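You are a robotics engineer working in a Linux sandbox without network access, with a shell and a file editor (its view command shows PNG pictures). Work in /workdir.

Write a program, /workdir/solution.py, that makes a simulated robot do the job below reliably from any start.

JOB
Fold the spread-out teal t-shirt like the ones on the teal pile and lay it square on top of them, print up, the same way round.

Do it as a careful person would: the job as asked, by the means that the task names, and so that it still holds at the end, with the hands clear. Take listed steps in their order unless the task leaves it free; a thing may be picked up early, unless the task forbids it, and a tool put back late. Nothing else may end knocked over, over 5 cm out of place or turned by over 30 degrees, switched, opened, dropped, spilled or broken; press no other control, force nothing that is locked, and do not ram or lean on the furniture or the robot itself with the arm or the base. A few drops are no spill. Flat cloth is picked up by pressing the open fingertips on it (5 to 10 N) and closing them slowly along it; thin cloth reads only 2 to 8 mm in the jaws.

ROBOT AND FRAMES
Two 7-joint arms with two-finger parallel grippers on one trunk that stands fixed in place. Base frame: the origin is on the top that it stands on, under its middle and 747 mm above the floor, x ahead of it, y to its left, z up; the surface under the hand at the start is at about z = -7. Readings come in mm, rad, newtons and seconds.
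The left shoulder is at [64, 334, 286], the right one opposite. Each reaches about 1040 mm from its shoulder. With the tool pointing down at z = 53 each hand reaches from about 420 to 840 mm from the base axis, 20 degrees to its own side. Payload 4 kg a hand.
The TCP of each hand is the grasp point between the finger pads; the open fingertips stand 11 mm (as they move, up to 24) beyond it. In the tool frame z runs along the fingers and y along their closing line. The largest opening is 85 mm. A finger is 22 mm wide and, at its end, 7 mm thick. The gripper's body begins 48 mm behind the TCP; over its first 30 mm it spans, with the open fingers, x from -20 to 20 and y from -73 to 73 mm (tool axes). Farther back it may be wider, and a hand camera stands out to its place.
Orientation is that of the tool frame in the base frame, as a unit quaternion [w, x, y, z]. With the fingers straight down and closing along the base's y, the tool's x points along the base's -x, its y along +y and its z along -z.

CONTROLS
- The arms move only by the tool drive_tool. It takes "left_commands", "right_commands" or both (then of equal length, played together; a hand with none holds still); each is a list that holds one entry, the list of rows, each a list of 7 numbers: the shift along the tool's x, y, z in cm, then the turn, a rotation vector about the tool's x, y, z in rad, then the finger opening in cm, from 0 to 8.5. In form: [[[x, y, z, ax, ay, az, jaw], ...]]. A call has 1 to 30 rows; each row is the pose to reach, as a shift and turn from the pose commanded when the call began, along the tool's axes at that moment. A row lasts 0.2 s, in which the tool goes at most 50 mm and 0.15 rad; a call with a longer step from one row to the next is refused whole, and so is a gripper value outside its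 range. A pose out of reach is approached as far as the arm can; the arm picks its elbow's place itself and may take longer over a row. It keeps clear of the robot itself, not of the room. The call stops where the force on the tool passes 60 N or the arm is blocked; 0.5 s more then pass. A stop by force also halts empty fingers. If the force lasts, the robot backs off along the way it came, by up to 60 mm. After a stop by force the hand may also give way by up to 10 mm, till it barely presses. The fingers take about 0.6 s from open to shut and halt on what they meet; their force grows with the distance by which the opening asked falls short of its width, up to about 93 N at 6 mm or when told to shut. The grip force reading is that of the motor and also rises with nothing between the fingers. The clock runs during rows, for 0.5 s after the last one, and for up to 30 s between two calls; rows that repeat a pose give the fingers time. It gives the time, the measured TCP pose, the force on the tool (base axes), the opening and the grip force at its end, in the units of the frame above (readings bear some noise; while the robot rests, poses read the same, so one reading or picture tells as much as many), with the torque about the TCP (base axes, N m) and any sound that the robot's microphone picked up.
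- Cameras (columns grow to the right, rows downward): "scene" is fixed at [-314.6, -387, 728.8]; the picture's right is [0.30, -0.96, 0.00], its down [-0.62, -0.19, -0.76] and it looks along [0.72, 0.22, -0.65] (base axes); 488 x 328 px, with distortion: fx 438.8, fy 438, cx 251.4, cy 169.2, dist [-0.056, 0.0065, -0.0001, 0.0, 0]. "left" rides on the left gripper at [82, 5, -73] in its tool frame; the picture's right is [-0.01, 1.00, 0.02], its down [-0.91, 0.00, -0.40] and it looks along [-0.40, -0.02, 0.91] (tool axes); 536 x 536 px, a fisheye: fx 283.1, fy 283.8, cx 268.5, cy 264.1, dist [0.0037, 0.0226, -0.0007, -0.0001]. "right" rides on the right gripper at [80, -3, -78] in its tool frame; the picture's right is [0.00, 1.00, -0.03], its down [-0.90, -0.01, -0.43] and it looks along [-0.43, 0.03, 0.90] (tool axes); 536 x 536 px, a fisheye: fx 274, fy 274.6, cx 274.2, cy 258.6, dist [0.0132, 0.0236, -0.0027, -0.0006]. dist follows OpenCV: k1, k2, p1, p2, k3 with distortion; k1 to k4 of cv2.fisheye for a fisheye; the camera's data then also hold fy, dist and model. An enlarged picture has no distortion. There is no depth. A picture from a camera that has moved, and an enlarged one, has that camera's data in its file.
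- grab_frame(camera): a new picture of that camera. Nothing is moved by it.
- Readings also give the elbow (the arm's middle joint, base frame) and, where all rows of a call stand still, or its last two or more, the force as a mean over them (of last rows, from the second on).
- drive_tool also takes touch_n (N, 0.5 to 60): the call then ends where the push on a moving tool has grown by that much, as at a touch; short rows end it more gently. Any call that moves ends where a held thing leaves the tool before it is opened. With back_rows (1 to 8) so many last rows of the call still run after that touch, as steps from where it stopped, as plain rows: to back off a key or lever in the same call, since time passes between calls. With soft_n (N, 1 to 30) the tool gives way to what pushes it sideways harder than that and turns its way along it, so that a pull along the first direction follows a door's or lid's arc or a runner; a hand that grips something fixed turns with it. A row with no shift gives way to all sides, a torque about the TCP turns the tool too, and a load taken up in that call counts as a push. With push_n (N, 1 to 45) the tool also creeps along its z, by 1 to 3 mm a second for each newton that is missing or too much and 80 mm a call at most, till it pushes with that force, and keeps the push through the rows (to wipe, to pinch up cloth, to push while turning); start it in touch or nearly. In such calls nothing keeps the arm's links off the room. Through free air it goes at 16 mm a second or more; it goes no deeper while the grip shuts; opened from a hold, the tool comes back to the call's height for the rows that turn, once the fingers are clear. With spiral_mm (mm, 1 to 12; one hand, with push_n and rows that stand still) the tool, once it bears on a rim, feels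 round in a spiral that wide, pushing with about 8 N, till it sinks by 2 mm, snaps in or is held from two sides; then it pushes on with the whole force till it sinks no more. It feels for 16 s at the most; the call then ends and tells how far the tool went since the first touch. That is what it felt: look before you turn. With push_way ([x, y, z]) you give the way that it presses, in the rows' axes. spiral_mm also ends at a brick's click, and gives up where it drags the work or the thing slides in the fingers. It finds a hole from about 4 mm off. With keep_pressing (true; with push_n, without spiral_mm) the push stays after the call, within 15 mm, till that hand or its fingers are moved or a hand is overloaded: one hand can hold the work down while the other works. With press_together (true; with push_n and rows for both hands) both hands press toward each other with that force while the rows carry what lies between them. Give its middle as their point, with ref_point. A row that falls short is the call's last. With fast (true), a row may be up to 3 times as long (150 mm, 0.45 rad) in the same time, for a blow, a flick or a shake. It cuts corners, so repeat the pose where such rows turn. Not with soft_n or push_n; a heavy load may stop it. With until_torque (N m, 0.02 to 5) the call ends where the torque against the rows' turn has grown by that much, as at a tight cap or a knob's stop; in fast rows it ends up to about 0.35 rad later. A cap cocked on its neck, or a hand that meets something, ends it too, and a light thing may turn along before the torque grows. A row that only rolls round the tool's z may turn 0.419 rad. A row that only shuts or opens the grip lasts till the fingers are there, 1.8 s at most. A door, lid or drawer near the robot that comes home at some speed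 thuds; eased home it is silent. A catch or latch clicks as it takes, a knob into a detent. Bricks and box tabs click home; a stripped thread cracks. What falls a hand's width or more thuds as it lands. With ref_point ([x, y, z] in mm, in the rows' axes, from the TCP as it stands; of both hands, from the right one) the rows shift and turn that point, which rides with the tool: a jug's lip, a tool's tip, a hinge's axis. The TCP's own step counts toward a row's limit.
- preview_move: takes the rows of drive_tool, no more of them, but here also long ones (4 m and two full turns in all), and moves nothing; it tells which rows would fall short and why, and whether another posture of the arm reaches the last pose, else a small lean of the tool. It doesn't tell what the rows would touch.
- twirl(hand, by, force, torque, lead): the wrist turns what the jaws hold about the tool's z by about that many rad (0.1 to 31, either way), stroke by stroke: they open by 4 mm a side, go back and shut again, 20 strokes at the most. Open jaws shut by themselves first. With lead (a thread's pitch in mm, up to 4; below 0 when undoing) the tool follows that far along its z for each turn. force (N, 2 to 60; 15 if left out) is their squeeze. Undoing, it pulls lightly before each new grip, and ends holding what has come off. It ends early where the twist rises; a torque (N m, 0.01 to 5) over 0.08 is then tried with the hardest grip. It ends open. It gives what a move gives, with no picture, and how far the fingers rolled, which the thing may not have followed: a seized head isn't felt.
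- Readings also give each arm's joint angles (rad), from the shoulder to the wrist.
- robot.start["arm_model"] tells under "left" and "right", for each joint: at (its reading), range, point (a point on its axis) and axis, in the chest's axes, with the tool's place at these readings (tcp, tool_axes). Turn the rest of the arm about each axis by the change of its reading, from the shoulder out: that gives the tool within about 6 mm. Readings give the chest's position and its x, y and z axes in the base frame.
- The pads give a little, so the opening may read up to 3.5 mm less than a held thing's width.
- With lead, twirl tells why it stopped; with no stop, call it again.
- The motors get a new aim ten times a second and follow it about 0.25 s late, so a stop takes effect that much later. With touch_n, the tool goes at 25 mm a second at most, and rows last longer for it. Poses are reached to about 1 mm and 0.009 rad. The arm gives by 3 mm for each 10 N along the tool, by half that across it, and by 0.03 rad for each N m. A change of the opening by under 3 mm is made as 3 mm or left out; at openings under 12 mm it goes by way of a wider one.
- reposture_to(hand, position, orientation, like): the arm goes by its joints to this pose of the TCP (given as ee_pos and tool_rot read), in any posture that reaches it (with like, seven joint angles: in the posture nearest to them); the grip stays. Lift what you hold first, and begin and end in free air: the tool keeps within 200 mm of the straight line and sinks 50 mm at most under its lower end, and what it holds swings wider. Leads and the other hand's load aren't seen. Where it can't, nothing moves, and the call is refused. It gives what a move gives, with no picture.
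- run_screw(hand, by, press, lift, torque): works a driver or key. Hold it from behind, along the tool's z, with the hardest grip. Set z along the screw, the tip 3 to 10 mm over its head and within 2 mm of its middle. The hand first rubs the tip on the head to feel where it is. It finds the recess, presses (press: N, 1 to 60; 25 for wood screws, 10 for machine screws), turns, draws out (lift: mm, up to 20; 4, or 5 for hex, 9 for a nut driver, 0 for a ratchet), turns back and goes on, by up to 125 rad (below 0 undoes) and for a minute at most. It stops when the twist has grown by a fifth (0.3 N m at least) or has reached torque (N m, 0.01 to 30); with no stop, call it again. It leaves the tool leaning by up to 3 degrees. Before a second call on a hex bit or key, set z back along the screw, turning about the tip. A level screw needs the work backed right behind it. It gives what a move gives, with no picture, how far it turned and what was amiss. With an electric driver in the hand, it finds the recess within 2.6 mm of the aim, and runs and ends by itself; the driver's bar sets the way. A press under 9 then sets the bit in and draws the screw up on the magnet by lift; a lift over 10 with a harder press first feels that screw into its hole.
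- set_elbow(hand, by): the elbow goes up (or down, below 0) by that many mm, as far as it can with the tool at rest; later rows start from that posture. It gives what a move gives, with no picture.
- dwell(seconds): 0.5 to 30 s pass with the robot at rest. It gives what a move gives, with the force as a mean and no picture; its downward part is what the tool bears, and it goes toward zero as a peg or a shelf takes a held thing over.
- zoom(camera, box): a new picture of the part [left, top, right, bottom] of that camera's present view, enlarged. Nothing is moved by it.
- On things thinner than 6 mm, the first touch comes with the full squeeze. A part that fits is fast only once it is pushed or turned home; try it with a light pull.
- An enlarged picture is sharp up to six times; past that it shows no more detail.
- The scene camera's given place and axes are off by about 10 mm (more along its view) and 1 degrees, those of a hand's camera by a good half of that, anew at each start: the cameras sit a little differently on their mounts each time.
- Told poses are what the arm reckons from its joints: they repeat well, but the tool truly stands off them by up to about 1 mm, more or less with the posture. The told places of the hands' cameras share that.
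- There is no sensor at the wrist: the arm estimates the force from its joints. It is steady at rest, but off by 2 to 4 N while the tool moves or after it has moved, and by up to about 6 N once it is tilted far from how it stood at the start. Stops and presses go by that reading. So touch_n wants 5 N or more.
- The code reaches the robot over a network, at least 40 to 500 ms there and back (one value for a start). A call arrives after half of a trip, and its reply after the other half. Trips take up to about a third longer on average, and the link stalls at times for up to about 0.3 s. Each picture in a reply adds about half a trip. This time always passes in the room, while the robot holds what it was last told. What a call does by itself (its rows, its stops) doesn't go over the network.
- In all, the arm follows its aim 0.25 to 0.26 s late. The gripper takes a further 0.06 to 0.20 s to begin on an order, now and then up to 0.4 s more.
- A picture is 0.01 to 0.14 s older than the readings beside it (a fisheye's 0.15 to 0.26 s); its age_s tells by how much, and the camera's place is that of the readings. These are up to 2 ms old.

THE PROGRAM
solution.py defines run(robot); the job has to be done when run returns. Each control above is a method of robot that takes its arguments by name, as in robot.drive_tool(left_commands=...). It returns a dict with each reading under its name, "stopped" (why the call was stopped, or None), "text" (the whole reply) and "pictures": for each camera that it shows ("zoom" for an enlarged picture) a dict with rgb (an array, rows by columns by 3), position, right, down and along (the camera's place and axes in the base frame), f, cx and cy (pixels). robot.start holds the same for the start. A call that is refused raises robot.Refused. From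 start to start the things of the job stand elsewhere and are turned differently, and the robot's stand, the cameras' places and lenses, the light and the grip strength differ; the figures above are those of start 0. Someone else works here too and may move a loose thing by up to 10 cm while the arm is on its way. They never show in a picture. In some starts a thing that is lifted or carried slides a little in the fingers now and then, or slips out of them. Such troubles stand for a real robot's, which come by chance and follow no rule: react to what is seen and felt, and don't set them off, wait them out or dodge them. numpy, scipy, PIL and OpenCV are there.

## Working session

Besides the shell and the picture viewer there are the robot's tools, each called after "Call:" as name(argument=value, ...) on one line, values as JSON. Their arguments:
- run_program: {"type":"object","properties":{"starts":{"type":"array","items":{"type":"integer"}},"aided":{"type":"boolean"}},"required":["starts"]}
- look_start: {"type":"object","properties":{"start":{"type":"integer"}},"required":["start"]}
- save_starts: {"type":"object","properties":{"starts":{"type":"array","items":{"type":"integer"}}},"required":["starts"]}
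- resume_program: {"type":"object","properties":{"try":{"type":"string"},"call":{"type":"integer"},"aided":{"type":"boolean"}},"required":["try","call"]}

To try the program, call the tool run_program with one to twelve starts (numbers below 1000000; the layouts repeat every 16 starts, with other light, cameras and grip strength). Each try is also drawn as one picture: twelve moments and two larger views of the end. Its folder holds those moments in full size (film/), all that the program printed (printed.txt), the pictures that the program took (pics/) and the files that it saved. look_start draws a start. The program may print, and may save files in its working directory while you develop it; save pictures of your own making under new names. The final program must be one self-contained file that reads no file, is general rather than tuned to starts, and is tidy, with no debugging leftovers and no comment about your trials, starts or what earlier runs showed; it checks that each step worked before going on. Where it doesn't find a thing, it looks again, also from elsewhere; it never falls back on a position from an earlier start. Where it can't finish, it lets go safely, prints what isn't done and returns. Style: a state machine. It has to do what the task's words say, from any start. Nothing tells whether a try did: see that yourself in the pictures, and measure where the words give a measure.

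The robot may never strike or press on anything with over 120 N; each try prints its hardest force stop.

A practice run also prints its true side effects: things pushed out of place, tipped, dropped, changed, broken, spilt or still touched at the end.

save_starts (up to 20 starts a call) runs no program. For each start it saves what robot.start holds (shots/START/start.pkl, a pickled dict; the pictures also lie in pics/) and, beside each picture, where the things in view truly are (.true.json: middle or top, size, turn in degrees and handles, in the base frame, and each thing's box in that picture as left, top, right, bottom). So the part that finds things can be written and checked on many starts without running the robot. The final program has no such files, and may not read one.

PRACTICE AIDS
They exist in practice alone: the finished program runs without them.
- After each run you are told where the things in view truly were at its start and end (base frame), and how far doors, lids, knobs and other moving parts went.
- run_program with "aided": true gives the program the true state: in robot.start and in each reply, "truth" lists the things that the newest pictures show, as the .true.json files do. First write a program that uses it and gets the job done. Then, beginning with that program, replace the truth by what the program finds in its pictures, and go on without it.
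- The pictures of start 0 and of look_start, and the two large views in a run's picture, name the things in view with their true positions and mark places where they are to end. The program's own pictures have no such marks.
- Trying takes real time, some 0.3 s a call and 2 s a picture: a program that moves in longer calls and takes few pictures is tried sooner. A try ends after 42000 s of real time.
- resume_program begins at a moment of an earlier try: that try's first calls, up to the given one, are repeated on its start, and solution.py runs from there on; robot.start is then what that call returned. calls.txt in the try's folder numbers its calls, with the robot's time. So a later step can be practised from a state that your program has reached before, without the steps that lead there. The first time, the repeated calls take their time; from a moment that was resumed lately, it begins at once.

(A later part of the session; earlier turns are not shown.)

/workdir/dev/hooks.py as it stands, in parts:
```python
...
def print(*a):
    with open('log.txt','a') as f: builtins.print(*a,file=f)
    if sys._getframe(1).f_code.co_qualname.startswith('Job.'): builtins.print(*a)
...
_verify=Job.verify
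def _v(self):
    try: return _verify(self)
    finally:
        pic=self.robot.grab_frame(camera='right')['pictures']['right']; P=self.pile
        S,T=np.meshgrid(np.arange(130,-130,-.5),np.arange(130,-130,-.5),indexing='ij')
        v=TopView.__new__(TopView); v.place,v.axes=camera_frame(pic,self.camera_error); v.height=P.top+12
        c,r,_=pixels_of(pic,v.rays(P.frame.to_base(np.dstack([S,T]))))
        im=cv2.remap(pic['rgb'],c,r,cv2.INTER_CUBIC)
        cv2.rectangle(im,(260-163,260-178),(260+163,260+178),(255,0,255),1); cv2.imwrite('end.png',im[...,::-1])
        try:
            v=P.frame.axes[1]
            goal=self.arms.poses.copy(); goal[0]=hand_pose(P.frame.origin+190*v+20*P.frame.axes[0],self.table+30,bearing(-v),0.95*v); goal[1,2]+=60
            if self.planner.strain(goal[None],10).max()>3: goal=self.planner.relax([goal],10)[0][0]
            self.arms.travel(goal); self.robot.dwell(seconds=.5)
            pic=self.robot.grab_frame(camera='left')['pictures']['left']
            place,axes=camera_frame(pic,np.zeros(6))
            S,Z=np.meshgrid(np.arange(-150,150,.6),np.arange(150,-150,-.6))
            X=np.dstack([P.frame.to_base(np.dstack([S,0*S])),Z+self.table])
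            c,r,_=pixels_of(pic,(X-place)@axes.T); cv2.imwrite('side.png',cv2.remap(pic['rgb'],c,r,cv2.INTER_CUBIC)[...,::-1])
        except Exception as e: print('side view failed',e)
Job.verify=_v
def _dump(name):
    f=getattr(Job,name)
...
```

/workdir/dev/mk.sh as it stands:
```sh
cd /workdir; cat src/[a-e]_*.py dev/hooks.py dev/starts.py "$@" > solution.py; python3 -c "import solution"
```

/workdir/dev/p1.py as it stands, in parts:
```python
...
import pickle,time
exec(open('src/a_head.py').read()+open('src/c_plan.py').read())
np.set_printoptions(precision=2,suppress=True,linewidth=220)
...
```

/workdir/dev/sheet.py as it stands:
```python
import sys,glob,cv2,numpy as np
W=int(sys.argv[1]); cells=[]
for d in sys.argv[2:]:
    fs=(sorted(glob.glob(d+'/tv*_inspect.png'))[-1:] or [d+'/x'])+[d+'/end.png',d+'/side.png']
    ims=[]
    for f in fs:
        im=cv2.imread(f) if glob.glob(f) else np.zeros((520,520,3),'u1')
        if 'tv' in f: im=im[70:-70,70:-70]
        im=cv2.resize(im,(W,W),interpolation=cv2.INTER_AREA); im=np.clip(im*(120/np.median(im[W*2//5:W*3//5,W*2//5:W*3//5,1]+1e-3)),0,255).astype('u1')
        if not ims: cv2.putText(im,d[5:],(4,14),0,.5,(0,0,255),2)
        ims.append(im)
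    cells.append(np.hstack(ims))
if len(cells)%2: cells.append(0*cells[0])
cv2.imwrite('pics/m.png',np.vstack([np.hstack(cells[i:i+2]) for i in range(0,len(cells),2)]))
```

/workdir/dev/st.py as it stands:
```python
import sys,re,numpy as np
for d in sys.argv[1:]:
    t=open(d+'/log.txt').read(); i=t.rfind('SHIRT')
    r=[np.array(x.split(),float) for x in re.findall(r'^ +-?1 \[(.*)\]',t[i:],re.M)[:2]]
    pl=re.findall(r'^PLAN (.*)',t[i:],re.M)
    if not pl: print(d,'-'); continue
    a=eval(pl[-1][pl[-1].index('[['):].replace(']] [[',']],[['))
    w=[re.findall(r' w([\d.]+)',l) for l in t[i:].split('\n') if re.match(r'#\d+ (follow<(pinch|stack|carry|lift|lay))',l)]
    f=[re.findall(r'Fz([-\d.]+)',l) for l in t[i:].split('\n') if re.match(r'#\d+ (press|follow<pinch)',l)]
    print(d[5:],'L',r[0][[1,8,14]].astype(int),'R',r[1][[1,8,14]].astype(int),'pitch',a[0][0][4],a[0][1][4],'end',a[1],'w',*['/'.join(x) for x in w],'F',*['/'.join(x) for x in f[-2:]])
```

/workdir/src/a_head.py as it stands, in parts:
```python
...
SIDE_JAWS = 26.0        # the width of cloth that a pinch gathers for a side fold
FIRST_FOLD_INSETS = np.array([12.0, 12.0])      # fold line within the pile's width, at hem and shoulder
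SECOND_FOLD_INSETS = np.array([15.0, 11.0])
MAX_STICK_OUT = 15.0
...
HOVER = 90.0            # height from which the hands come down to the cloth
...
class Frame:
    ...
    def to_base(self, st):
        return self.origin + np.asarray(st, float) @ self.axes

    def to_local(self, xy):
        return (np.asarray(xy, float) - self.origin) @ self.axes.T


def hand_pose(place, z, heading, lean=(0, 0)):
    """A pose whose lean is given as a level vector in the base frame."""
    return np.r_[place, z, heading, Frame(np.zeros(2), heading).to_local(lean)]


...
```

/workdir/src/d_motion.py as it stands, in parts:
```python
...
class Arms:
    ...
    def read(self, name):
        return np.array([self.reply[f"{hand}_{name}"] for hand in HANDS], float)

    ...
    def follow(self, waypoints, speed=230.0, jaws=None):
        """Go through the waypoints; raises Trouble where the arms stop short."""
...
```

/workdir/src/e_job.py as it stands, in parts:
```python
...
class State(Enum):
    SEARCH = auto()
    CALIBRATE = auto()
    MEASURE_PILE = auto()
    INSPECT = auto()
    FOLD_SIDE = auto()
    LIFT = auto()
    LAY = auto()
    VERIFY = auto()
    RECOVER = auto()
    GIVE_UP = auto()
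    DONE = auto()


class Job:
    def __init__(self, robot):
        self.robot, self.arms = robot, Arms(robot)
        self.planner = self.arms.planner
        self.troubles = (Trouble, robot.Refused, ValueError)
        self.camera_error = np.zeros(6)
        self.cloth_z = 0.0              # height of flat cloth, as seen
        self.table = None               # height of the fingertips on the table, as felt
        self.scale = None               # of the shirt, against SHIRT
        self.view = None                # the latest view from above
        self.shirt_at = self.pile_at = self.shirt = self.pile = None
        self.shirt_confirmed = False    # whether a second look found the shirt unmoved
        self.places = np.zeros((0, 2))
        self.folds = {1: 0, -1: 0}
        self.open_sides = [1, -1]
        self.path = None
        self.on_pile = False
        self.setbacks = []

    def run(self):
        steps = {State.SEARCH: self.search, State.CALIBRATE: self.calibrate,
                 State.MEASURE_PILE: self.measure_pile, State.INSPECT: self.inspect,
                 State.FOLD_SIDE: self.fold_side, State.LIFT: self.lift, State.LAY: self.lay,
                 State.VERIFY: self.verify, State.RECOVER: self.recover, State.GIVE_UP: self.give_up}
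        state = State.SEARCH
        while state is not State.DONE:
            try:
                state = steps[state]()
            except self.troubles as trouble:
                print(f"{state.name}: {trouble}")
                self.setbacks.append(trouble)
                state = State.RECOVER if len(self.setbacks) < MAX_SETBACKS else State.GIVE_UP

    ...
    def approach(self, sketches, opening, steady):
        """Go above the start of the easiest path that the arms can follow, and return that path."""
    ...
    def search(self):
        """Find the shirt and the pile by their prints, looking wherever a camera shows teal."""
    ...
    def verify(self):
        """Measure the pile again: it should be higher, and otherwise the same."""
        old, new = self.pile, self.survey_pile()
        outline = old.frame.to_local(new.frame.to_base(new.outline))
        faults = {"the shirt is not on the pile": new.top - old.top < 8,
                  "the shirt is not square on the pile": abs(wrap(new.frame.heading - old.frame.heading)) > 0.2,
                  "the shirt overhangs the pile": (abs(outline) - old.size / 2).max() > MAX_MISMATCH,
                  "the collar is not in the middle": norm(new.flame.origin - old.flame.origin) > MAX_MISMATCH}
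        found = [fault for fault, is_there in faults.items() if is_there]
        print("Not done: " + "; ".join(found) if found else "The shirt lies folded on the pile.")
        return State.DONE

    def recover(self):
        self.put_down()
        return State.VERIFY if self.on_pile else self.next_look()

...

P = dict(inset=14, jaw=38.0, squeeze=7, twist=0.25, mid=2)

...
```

Call:
run_program(starts=[28,36,42,41,46,45,34,32,33,38,43,40], aided=false)

```text
start 28: the program ran to its end; ended at 172 s after 80 calls; force stops 0; side effects: none; picture: runs/018_start28/film.png
truly, at the start (base frame, mm): teal t-shirt middle [276.0, -145.0, -4.0], its own corners (two of the hem, then the upper outer ends) [[64.0, -224.0, -4.0], [289.0, -371.0, -2.0], [499.0, -187.0, -3.0], [149.0, 42.0, -3.0]], the middle of its top edge [364.0, -11.0, -4.0], 100% lying open; folded teal t-shirt middle [414.0, -492.0, 24.0], turned -55.0 degrees; folded teal t-shirt middle [417.0, -501.0, 4.0], turned -57.0 degrees; spray bottle middle [728.0, -321.0, 129.0], turned 85.0 degrees
truly, at the end (base frame, mm): teal t-shirt middle [414.0, -494.0, 49.0], its own corners (two of the hem, then the upper outer ends) [[444.0, -389.0, 39.0], [495.0, -497.0, 53.0], [447.0, -461.0, 40.0], [464.0, -503.0, 56.0]], the middle of its top edge [478.0, -441.0, 40.0], 28% lying open; folded teal t-shirt middle [414.0, -492.0, 24.0], turned -55.0 degrees; folded teal t-shirt middle [417.0, -501.0, 4.0], turned -57.0 degrees; spray bottle middle [728.0, -321.0, 129.0], turned 85.0 degrees
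The shirt lies folded on the pile.

start 36: the program ran to its end; ended at 245 s after 91 calls; force stops 0; side effects: none; picture: runs/018_start36/film.png
truly, at the start (base frame, mm): teal t-shirt middle [238.0, -142.0, 1.0], its own corners (two of the hem, then the upper outer ends) [[123.0, 52.0, 0.0], [18.0, -196.0, 3.0], [238.0, -369.0, 1.0], [400.0, 17.0, 1.0]], the middle of its top edge [387.0, -205.0, 0.0], 100% lying open; large beaker middle [371.0, -687.0, 47.0], turned 26.0 degrees
truly, at the end (base frame, mm): teal t-shirt middle [100.0, -513.0, 55.0], its own corners (two of the hem, then the upper outer ends) [[158.0, -480.0, 45.0], [148.0, -549.0, 50.0], [139.0, -481.0, 52.0], [133.0, -549.0, 47.0]], the middle of its top edge [197.0, -529.0, 39.0], 29% lying open; folded teal t-shirt middle [110.0, -519.0, 28.0], turned -98.0 degrees; folded teal t-shirt middle [105.0, -527.0, 8.0], turned -101.0 degrees; large beaker middle [371.0, -687.0, 47.0], turned 26.0 degrees
The shirt lies folded on the pile.

start 42: the program ran to its end; ended at 197 s after 82 calls; force stops 0; side effects: none; picture: runs/018_start42/film.png
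truly, at the start (base frame, mm): teal t-shirt middle [294.0, 199.0, -3.0], its own corners (two of the hem, then the upper outer ends) [[156.0, 378.0, -3.0], [83.0, 119.0, -1.0], [322.0, -26.0, -2.0], [435.0, 376.0, -2.0]], the middle of its top edge [449.0, 155.0, -3.0], 100% lying open; folded teal t-shirt middle [100.0, -168.0, 25.0], turned -102.0 degrees; folded teal t-shirt middle [95.0, -176.0, 5.0], turned -105.0 degrees
truly, at the end (base frame, mm): teal t-shirt middle [99.0, -168.0, 50.0], its own corners (two of the hem, then the upper outer ends) [[189.0, -123.0, 44.0], [171.0, -214.0, 53.0], [143.0, -157.0, 48.0], [129.0, -207.0, 55.0]], the middle of its top edge [180.0, -180.0, 49.0], 28% lying open; folded teal t-shirt middle [100.0, -168.0, 25.0], turned -102.0 degrees; folded teal t-shirt middle [95.0, -176.0, 5.0], turned -105.0 degrees
The shirt lies folded on the pile.

start 41: the program ran to its end; ended at 173 s after 80 calls; force stops 0; side effects: none; picture: runs/018_start41/film.png
truly, at the start (base frame, mm): teal t-shirt middle [230.0, -115.0, -6.0], its own corners (two of the hem, then the upper outer ends) [[8.0, -158.0, -6.0], [206.0, -340.0, -4.0], [443.0, -192.0, -5.0], [135.0, 91.0, -5.0]], the middle of its top edge [339.0, 4.0, -6.0], 100% lying open; folded teal t-shirt middle [334.0, -471.0, 22.0], turned -54.0 degrees; folded teal t-shirt middle [337.0, -480.0, 2.0], turned -57.0 degrees; kitchen roll middle [652.0, -316.0, 107.0], turned 41.0 degrees
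truly, at the end (base frame, mm): teal t-shirt middle [327.0, -470.0, 49.0], its own corners (two of the hem, then the upper outer ends) [[371.0, -410.0, 50.0], [385.0, -433.0, 40.0], [322.0, -416.0, 52.0], [319.0, -455.0, 64.0]], the middle of its top edge [394.0, -425.0, 34.0], 25% lying open; folded teal t-shirt middle [335.0, -471.0, 22.0], turned -54.0 degrees; folded teal t-shirt middle [338.0, -480.0, 2.0], turned -57.0 degrees; kitchen roll middle [652.0, -316.0, 107.0], turned 41.0 degrees
The shirt lies folded on the pile.

start 46: the program ran to its end; ended at 188 s after 82 calls; force stops 0; side effects: none; picture: runs/018_start46/film.png
truly, at the start (base frame, mm): teal t-shirt middle [225.0, -115.0, -6.0], its own corners (two of the hem, then the upper outer ends) [[5.0, -169.0, -7.0], [212.0, -341.0, -4.0], [441.0, -181.0, -6.0], [120.0, 86.0, -6.0]], the middle of its top edge [327.0, 9.0, -7.0], 100% lying open; folded teal t-shirt middle [390.0, -467.0, 21.0], turned -56.0 degrees; folded teal t-shirt middle [393.0, -476.0, 1.0], turned -59.0 degrees
truly, at the end (base frame, mm): teal t-shirt middle [388.0, -471.0, 46.0], its own corners (two of the hem, then the upper outer ends) [[441.0, -426.0, 39.0], [484.0, -470.0, 35.0], [384.0, -409.0, 47.0], [445.0, -484.0, 53.0]], the middle of its top edge [457.0, -424.0, 33.0], 25% lying open; folded teal t-shirt middle [386.0, -469.0, 21.0], turned -55.0 degrees; folded teal t-shirt middle [391.0, -477.0, 1.0], turned -58.0 degrees
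The shirt lies folded on the pile.

start 45: the program ran to its end; ended at 183 s after 78 calls; force stops 0; side effects: none; picture: runs/018_start45/film.png
truly, at the start (base frame, mm): teal t-shirt middle [296.0, -75.0, -5.0], its own corners (two of the hem, then the upper outer ends) [[91.0, 21.0, -5.0], [144.0, -243.0, -3.0], [423.0, -263.0, -4.0], [341.0, 147.0, -4.0]], the middle of its top edge [454.0, -44.0, -5.0], 100% lying open; spray bottle middle [606.0, -508.0, 128.0], turned 168.0 degrees; folded teal t-shirt middle [242.0, -472.0, 23.0], turned -84.0 degrees; folded teal t-shirt middle [239.0, -481.0, 3.0], turned -87.0 degrees
truly, at the end (base frame, mm): teal t-shirt middle [237.0, -470.0, 51.0], its own corners (two of the hem, then the upper outer ends) [[297.0, -426.0, 61.0], [305.0, -500.0, 44.0], [259.0, -417.0, 57.0], [294.0, -499.0, 46.0]], the middle of its top edge [317.0, -447.0, 42.0], 25% lying open; folded teal t-shirt middle [242.0, -472.0, 23.0], turned -84.0 degrees; folded teal t-shirt middle [239.0, -481.0, 3.0], turned -87.0 degrees; spray bottle middle [606.0, -508.0, 128.0], turned 168.0 degrees
The shirt lies folded on the pile.

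start 34: the program ran to its end; ended at 176 s after 79 calls; force stops 0; side effects: none; picture: runs/018_start34/film.png
truly, at the start (base frame, mm): teal t-shirt middle [253.0, -138.0, 2.0], its own corners (two of the hem, then the upper outer ends) [[100.0, 29.0, 2.0], [48.0, -235.0, 4.0], [298.0, -361.0, 2.0], [379.0, 50.0, 2.0]], the middle of its top edge [411.0, -170.0, 1.0], 100% lying open; folded teal t-shirt middle [204.0, -536.0, 30.0], turned -84.0 degrees; folded teal t-shirt middle [202.0, -545.0, 9.0], turned -86.0 degrees; large beaker middle [286.0, 265.0, 48.0], turned -61.0 degrees
truly, at the end (base frame, mm): teal t-shirt middle [194.0, -535.0, 58.0], its own corners (two of the hem, then the upper outer ends) [[259.0, -470.0, 47.0], [263.0, -543.0, 47.0], [229.0, -488.0, 61.0], [257.0, -548.0, 50.0]], the middle of its top edge [277.0, -524.0, 41.0], 26% lying open; folded teal t-shirt middle [204.0, -536.0, 30.0], turned -84.0 degrees; folded teal t-shirt middle [202.0, -545.0, 9.0], turned -86.0 degrees
The shirt lies folded on the pile.

start 32: the program ran to its end; ended at 181 s after 77 calls; force stops 0; side effects: none; picture: runs/018_start32/film.png
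truly, at the start (base frame, mm): teal t-shirt middle [250.0, -95.0, -4.0], its own corners (two of the hem, then the upper outer ends) [[103.0, 78.0, -5.0], [42.0, -184.0, -2.0], [288.0, -318.0, -4.0], [383.0, 89.0, -4.0]], the middle of its top edge [407.0, -131.0, -5.0], 100% lying open; folded teal t-shirt middle [221.0, -523.0, 23.0], turned -83.0 degrees; folded teal t-shirt middle [219.0, -533.0, 3.0], turned -85.0 degrees
truly, at the end (base frame, mm): teal t-shirt middle [211.0, -515.0, 49.0], its own corners (two of the hem, then the upper outer ends) [[255.0, -418.0, 19.0], [260.0, -543.0, 50.0], [251.0, -507.0, 45.0], [280.0, -507.0, 37.0]], the middle of its top edge [300.0, -509.0, 35.0], 30% lying open; folded teal t-shirt middle [219.0, -524.0, 23.0], turned -81.0 degrees; folded teal t-shirt middle [219.0, -533.0, 3.0], turned -85.0 degrees
The shirt lies folded on the pile.

start 33: the program ran to its end; ended at 156 s after 81 calls; force stops 0; side effects: none; picture: runs/018_start33/film.png
truly, at the start (base frame, mm): teal t-shirt middle [274.0, -96.0, -5.0], its own corners (two of the hem, then the upper outer ends) [[58.0, -164.0, -6.0], [276.0, -322.0, -3.0], [495.0, -148.0, -5.0], [157.0, 98.0, -5.0]], the middle of its top edge [369.0, 34.0, -6.0], 100% lying open; folded teal t-shirt middle [384.0, -491.0, 22.0], turned -58.0 degrees; folded teal t-shirt middle [386.0, -501.0, 2.0], turned -61.0 degrees
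truly, at the end (base frame, mm): teal t-shirt middle [376.0, -495.0, 48.0], its own corners (two of the hem, then the upper outer ends) [[410.0, -452.0, 40.0], [449.0, -467.0, 52.0], [387.0, -455.0, 52.0], [432.0, -498.0, 59.0]], the middle of its top edge [456.0, -453.0, 45.0], 28% lying open; folded teal t-shirt middle [384.0, -491.0, 22.0], turned -58.0 degrees; folded teal t-shirt middle [386.0, -501.0, 2.0], turned -61.0 degrees; pigment bottle middle [497.0, -756.0, 44.0], turned -65.0 degrees
The shirt lies folded on the pile.

start 38: the program ran to its end; ended at 178 s after 80 calls; force stops 0; side effects: none; picture: runs/018_start38/film.png
truly, at the start (base frame, mm): teal t-shirt middle [274.0, -159.0, 0.0], its own corners (two of the hem, then the upper outer ends) [[60.0, -85.0, 0.0], [141.0, -342.0, 2.0], [421.0, -331.0, 1.0], [295.0, 67.0, 1.0]], the middle of its top edge [428.0, -110.0, 0.0], 100% lying open; spray bottle middle [591.0, -521.0, 133.0], turned -153.0 degrees; large beaker middle [518.0, -667.0, 47.0], turned 110.0 degrees; folded teal t-shirt middle [225.0, -512.0, 28.0], turned -83.0 degrees; folded teal t-shirt middle [223.0, -522.0, 8.0], turned -86.0 degrees
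truly, at the end (base frame, mm): teal t-shirt middle [223.0, -515.0, 54.0], its own corners (two of the hem, then the upper outer ends) [[284.0, -458.0, 51.0], [293.0, -566.0, 42.0], [269.0, -488.0, 60.0], [258.0, -524.0, 43.0]], the middle of its top edge [301.0, -505.0, 43.0], 26% lying open; folded teal t-shirt middle [225.0, -512.0, 28.0], turned -83.0 degrees; folded teal t-shirt middle [223.0, -522.0, 8.0], turned -86.0 degrees; spray bottle middle [591.0, -521.0, 133.0], turned -153.0 degrees
The shirt lies folded on the pile.

start 43: the program ran to its end; ended at 163 s after 77 calls; force stops 0; side effects: none; picture: runs/018_start43/film.png
truly, at the start (base frame, mm): teal t-shirt middle [279.0, -6.0, 2.0], its own corners (two of the hem, then the upper outer ends) [[79.0, 100.0, 2.0], [120.0, -166.0, 4.0], [398.0, -199.0, 3.0], [334.0, 214.0, 3.0]], the middle of its top edge [439.0, 19.0, 2.0], 100% lying open; folded teal t-shirt middle [266.0, -409.0, 30.0], turned -75.0 degrees; folded teal t-shirt middle [266.0, -418.0, 10.0], turned -77.0 degrees; spray bottle middle [567.0, -590.0, 135.0], turned 94.0 degrees
truly, at the end (base frame, mm): teal t-shirt middle [258.0, -411.0, 57.0], its own corners (two of the hem, then the upper outer ends) [[308.0, -350.0, 45.0], [334.0, -414.0, 62.0], [280.0, -361.0, 66.0], [272.0, -413.0, 45.0]], the middle of its top edge [342.0, -389.0, 46.0], 27% lying open; folded teal t-shirt middle [266.0, -409.0, 30.0], turned -75.0 degrees; folded teal t-shirt middle [266.0, -418.0, 10.0], turned -77.0 degrees
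The shirt lies folded on the pile.

start 40: the program ran to its end; ended at 206 s after 79 calls; force stops 0; side effects: none; picture: runs/018_start40/film.png
truly, at the start (base frame, mm): teal t-shirt middle [273.0, -147.0, 2.0], its own corners (two of the hem, then the upper outer ends) [[51.0, -101.0, 2.0], [164.0, -345.0, 4.0], [440.0, -300.0, 3.0], [265.0, 80.0, 3.0]], the middle of its top edge [419.0, -79.0, 1.0], 100% lying open; folded teal t-shirt middle [276.0, -506.0, 30.0], turned -75.0 degrees; folded teal t-shirt middle [275.0, -515.0, 10.0], turned -78.0 degrees; spray bottle middle [532.0, -726.0, 135.0], turned -129.0 degrees
truly, at the end (base frame, mm): teal t-shirt middle [274.0, -507.0, 54.0], its own corners (two of the hem, then the upper outer ends) [[326.0, -435.0, 56.0], [352.0, -519.0, 49.0], [310.0, -456.0, 61.0], [332.0, -518.0, 50.0]], the middle of its top edge [353.0, -488.0, 42.0], 26% lying open; folded teal t-shirt middle [276.0, -506.0, 30.0], turned -75.0 degrees; folded teal t-shirt middle [275.0, -515.0, 10.0], turned -78.0 degrees; large beaker middle [198.0, -820.0, 48.0], turned 117.0 degrees
The shirt lies folded on the pile.
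```

```bash
cd /workdir && L="28 36 42 41 46 45 34 32 33 38 43 40"; python3 dev/sheet.py 250 $(for s in $L; do echo runs/018_start$s; done); for s in $L; do python3 dev/st.py runs/018_start$s | cut -c1-150; grep -h ^END runs/018_start$s/log.txt; done;  grep -hE "PREVIEW" runs/018*/log.txt | cut -c1-150| sort | uniq -c
```

```text
018_start28 L [65 67 70] R [75 73 74] pitch -0.29 0.1 end [[-0.35, 0.22], [0.1, 0.03]] w 3.6/3.3 3.6/3.3 F 5.8/3.9
END [-84. -87.] [91. 90.] flame [-18.   3.] -1 dz 26
018_start36 L [67 65 64] R [75 73 68] pitch -0.36 0.08 end [[-0.31, 0.56], [0.08, -0.01]] w 3.5/3.8 3.5/3.8 F 2.2/4.4 6.8/6.2
END [-97. -75.] [91. 84.] flame [-8. -2.] 3 dz 44
018_start42 L [65 68 71] R [72 72 75] pitch 0.42 0.19 end [[0.47, -0.26], [0.12, 0.43]] w 4.1/6.0 3.6/5.6 F 3.6/6.3 5.5/6.4
END [-84. -82.] [102.  93.] flame [-17.  -1.] 2 dz 26
018_start41 L [70 69 70] R [61 66 67] pitch 0.19 0.07 end [[0.21, -0.23], [0.07, -0.2]] w 4.8/6.4 4.4/6.4 F 6.2/1.8 7.9/7.2
END [-80. -74.] [86. 76.] flame [-14.   2.] 2 dz 49
018_start46 L [72 66 68] R [60 65 68] pitch -0.29 0.15 end [[-0.29, 0.12], [0.16, -0.0]] w 3.8/3.8 3.8/3.8 F 5.9/2.0 8.6/6.1
END [-85. -76.] [91. 73.] flame [-16.   3.] 2 dz 33
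018_start45 L [69 65 62] R [61 64 69] pitch -0.28 0.17 end [[-0.26, 0.15], [0.18, -0.09]] w 3.2/4.1 3.2/4.1 F 1.7/2.5 6.4/7.7
END [-85. -77.] [91. 85.] flame [-13.   5.] 5 dz 35
018_start34 L [75 70 67] R [61 64 67] pitch -0.3 0.13 end [[-0.3, 0.29], [0.12, -0.01]] w 4.0/5.6 3.7/5.3 F 6.0/4.3 6.0/6.7
END [-92. -79.] [86. 86.] flame [-19.  -5.] 2 dz 41
018_start32 L [62 64 69] R [75 74 69] pitch -0.25 0.14 end [[-0.27, 0.24], [0.13, -0.07]] w 3.0/6.5 3.0/6.5 F 4.7/6.8
END [-91. -75.] [89. 98.] flame [-15.   2.] 2 dz 46
018_start33 L [67 72 71] R [65 70 70] pitch -0.27 0.1 end [[-0.32, 0.17], [0.1, 0.04]] w 4.3/4.9 4.3/4.9 F 5.6/5.7
END [-91. -76.] [87. 81.] flame [-19.  -3.] 0 dz 36
018_start38 L [80 76 78] R [64 68 67] pitch -0.23 0.11 end [[-0.23, 0.21], [0.11, -0.02]] w 3.6/3.2 3.6/3.2 F 4.3/4.9 10.1/8.9
END [-86. -86.] [88. 89.] flame [-16.  -4.] 1 dz 24
018_start43 L [80 76 76] R [65 69 69] pitch -0.21 0.12 end [[-0.21, 0.12], [0.12, -0.03]] w 4.0/5.2 4.0/5.2 F 2.8/5.8 5.5/6.5
END [-88. -79.] [93. 84.] flame [-14.  -4.] 3 dz 36
018_start40 L [73 69 70] R [59 64 66] pitch -0.27 0.15 end [[-0.26, 0.13], [0.15, -0.08]] w 3.6/5.6 3.6/5.6 F 1.6/6.0 5.7/6.1
END [-88. -78.] [92. 87.] flame [-17.  -3.] 2 dz 28
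     36 PREVIEW every row is in reach
      3 PREVIEW left hand would fall short: row 15, 16 (row 15: the arm would meet the robot's body; short by 3.0 mm and 0.017 rad; no clear posture reaches t
      1 PREVIEW right hand would fall short: row 13, 14, 15, 16, 17, 18 (row 13: joint 4 at its end (1 is at the shoulder); short by 25.0 mm and 0.419 rad; an
      1 PREVIEW right hand would fall short: row 13, 14, 15, 16, 17, 18 (row 13: joint 4 at its end (1 is at the shoulder); short by 26.0 mm and 0.436 rad; an
```

View /workdir/pics/m.png

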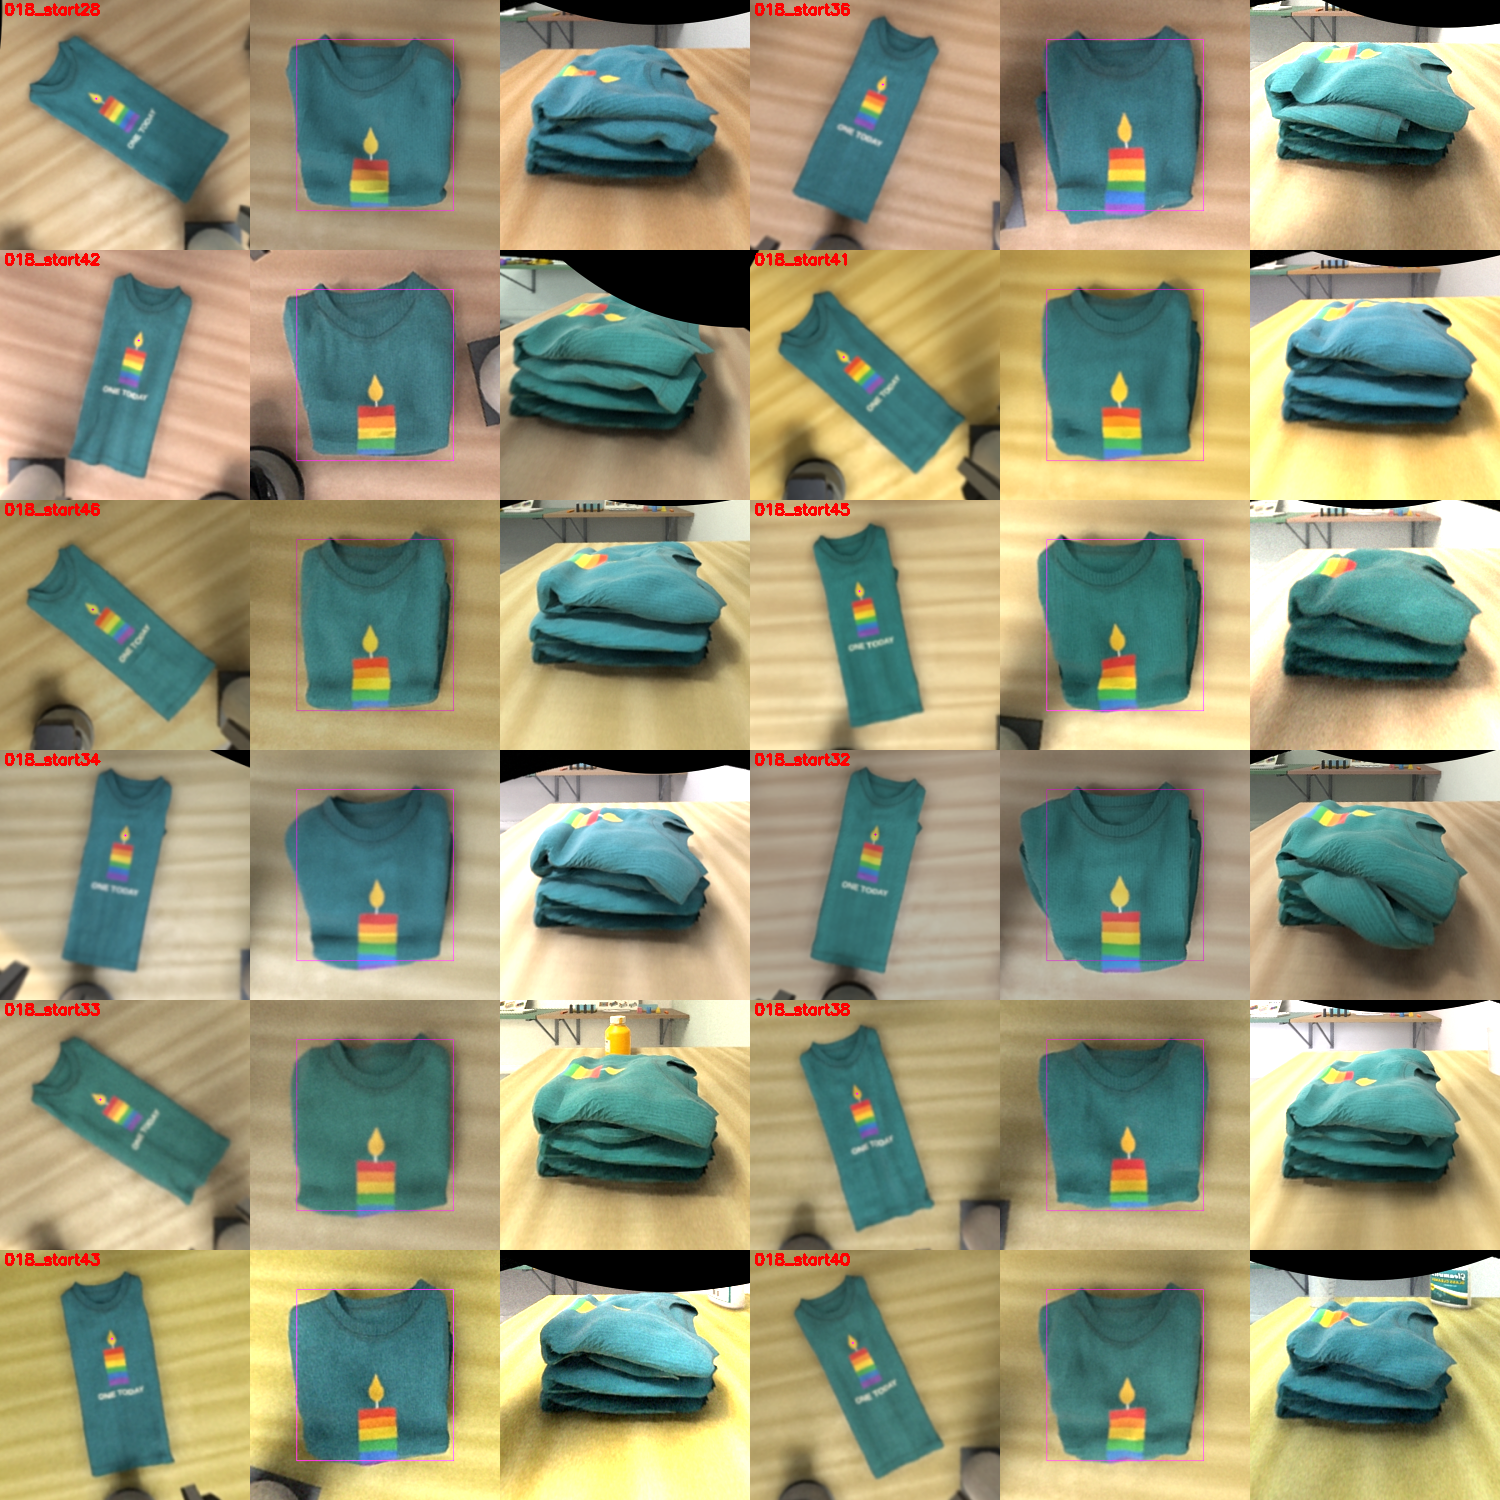

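```bash
cd /workdir && python3 - <<'E'
p='src/c_plan.py'; s=open(p).read().rstrip('\n')+'''


def patting_path(pile, height, parked, turn):
    """Pat twice along a pile's centre line with the right hand, while the left one stays parked."""
    profile = [(10, HOVER), (10, 0), (0, 35), (-38, 35), (-38, 0), (-20, HOVER)]
    return np.array([[parked, hand_pose(pile.to_base([s, 0]), height + z, pile.heading - np.pi / 2 + turn)]
                     for s, z in profile])

'''
open(p,'w').write(s)
p='src/e_job.py'; s=open(p).read()
s=s.replace("    VERIFY = auto()\n","    VERIFY = auto()\n    SMOOTH = auto()\n")
s=s.replace("State.VERIFY: self.verify, State.RECOVER","State.VERIFY: self.verify, State.SMOOTH: self.smooth,\n                 State.RECOVER")
s=s.replace("        self.on_pile = False\n","        self.on_pile = self.patted = False\n")
s=s.replace('''        outline = old.frame.to_local(new.frame.to_base(new.outline))
''','''        if new.top - old.top > P['bulge'] and not self.patted:
            return State.SMOOTH
        outline = old.frame.to_local(new.frame.to_base(new.outline))
''')
s=s.replace('''    def recover(self):''','''    def smooth(self):
        """Pat down a shirt that bulges."""
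        self.patted = True
        path = self.approach([patting_path(self.pile.frame, self.pile.top + P['pat'], self.arms.poses[0], turn)
                              for turn in (0, np.pi)], 50.0, 0.0)
        self.arms.follow(path[1:], speed=80)
        return State.VERIFY

    def recover(self):''')
s=s.replace("P = dict(inset=14, jaw=38.0, squeeze=7, twist=0.25, mid=2)","P = dict(inset=14, jaw=44.0, squeeze=4, twist=0.17, mid=0, bulge=0, pat=18)")
open(p,'w').write(s)
p='src/a_head.py'; s=open(p).read()
s=s.replace("np.array([12.0, 12.0])","np.array([14.0, 13.0])").replace("np.array([15.0, 11.0])","np.array([16.0, 12.0])"); open(p,'w').write(s)
p='dev/hooks.py'; s=open(p).read()
s=s.replace('''    try: return _verify(self)
    finally:
''','''    r=_verify(self)
    if r is State.DONE:
''').replace("        except Exception as e: print('side view failed',e)\n","        except Exception as e: print('side view failed',e)\n    return r\n")
open(p,'w').write(s)
s=open('dev/st.py').read()
s=s.replace("""    print(d[5:],'L',""","""    P=eval(re.search(r'PARAM \\S+ (.*)',t)[1])
    print(d[9:],*P.values(),'L',""").replace(",'end',a[1],'w',*['/'.join(x) for x in w],'F',*['/'.join(x) for x in f[-2:]])",",'w',*['/'.join(x) for x in w[-1:]],'F',*['/'.join(x) for x in f[-1:]])")
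s+='''    for m in re.finditer(r'^END.*',t,re.M):
        tr=re.findall(r'TRUTH (\\[\\[.*\\]\\]) (\\[.*?\\]) (\\S+) (\\[.*\\]) (\\S+)',t[:m.start()]); tp=re.findall(r'TPILE (\\[.*\\]) (\\S+)',t[:m.start()]); x=''
        if tr:
            c,n,top,mid,lo=map(eval,tr[-1]); p,a=map(eval,tp[-1]); a=np.radians(a+90); R=np.array([[np.cos(a),np.sin(a),0],[-np.sin(a),np.cos(a),0],[0,0,1]])
            q=((np.array(c+[n,mid])-p-[0,0,10])@R.T).round().astype(int)
            x=f"hem {q[0]}{q[1]} slv {q[2,:2]}{q[3,:2]} neck {q[4]} mid {q[5]} top {top-p[2]-10:.0f}"
        print('     ',re.sub(r'\\[ ','[',re.sub(r' +',' ',m[0][4:].replace('.','')+' '+x)))
'''
open('dev/st.py','w').write(s)
E
cat > dev/x.py <<'E'
EXP={'any':[dict(),dict(jaw=50.,twist=.12)]}
E
sh dev/mk.sh dev/x.py; grep -h "follow<shut" runs/018*/log.txt | grep -oE " w[0-9.]+" | tr -d '\n'
```

```text
 w3.3 w3.9 w3.6 w2.4 w3.6 w3.6 w3.0 w4.2 w4.2 w3.4 w3.4 w7.2 w2.4 w1.6 w2.4 w2.7 w4.3 w4.9 w4.0 w3.1 w5.3 w6.5 w4.0 w5.9 w3.8 w2.9 w2.9 w2.9 w3.8 w3.8 w2.3 w2.3 w2.9 w2.3 w3.6 w3.2 w2.7 w2.7 w2.7 w5.3 w3.6 w5.6 w2.8 w3.6 w3.2 w3.2 w4.8 w6.8 w3.2 w3.2 w3.2 w3.2 w4.1 w6.9 w4.4 w2.9 w4.4 w2.9 w4.0 w5.2 w2.7 w2.4 w2.7 w4.1 w3.6 w4.1 w2.4 w2.1 w2.8 w2.8 w3.8 w4.5
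```

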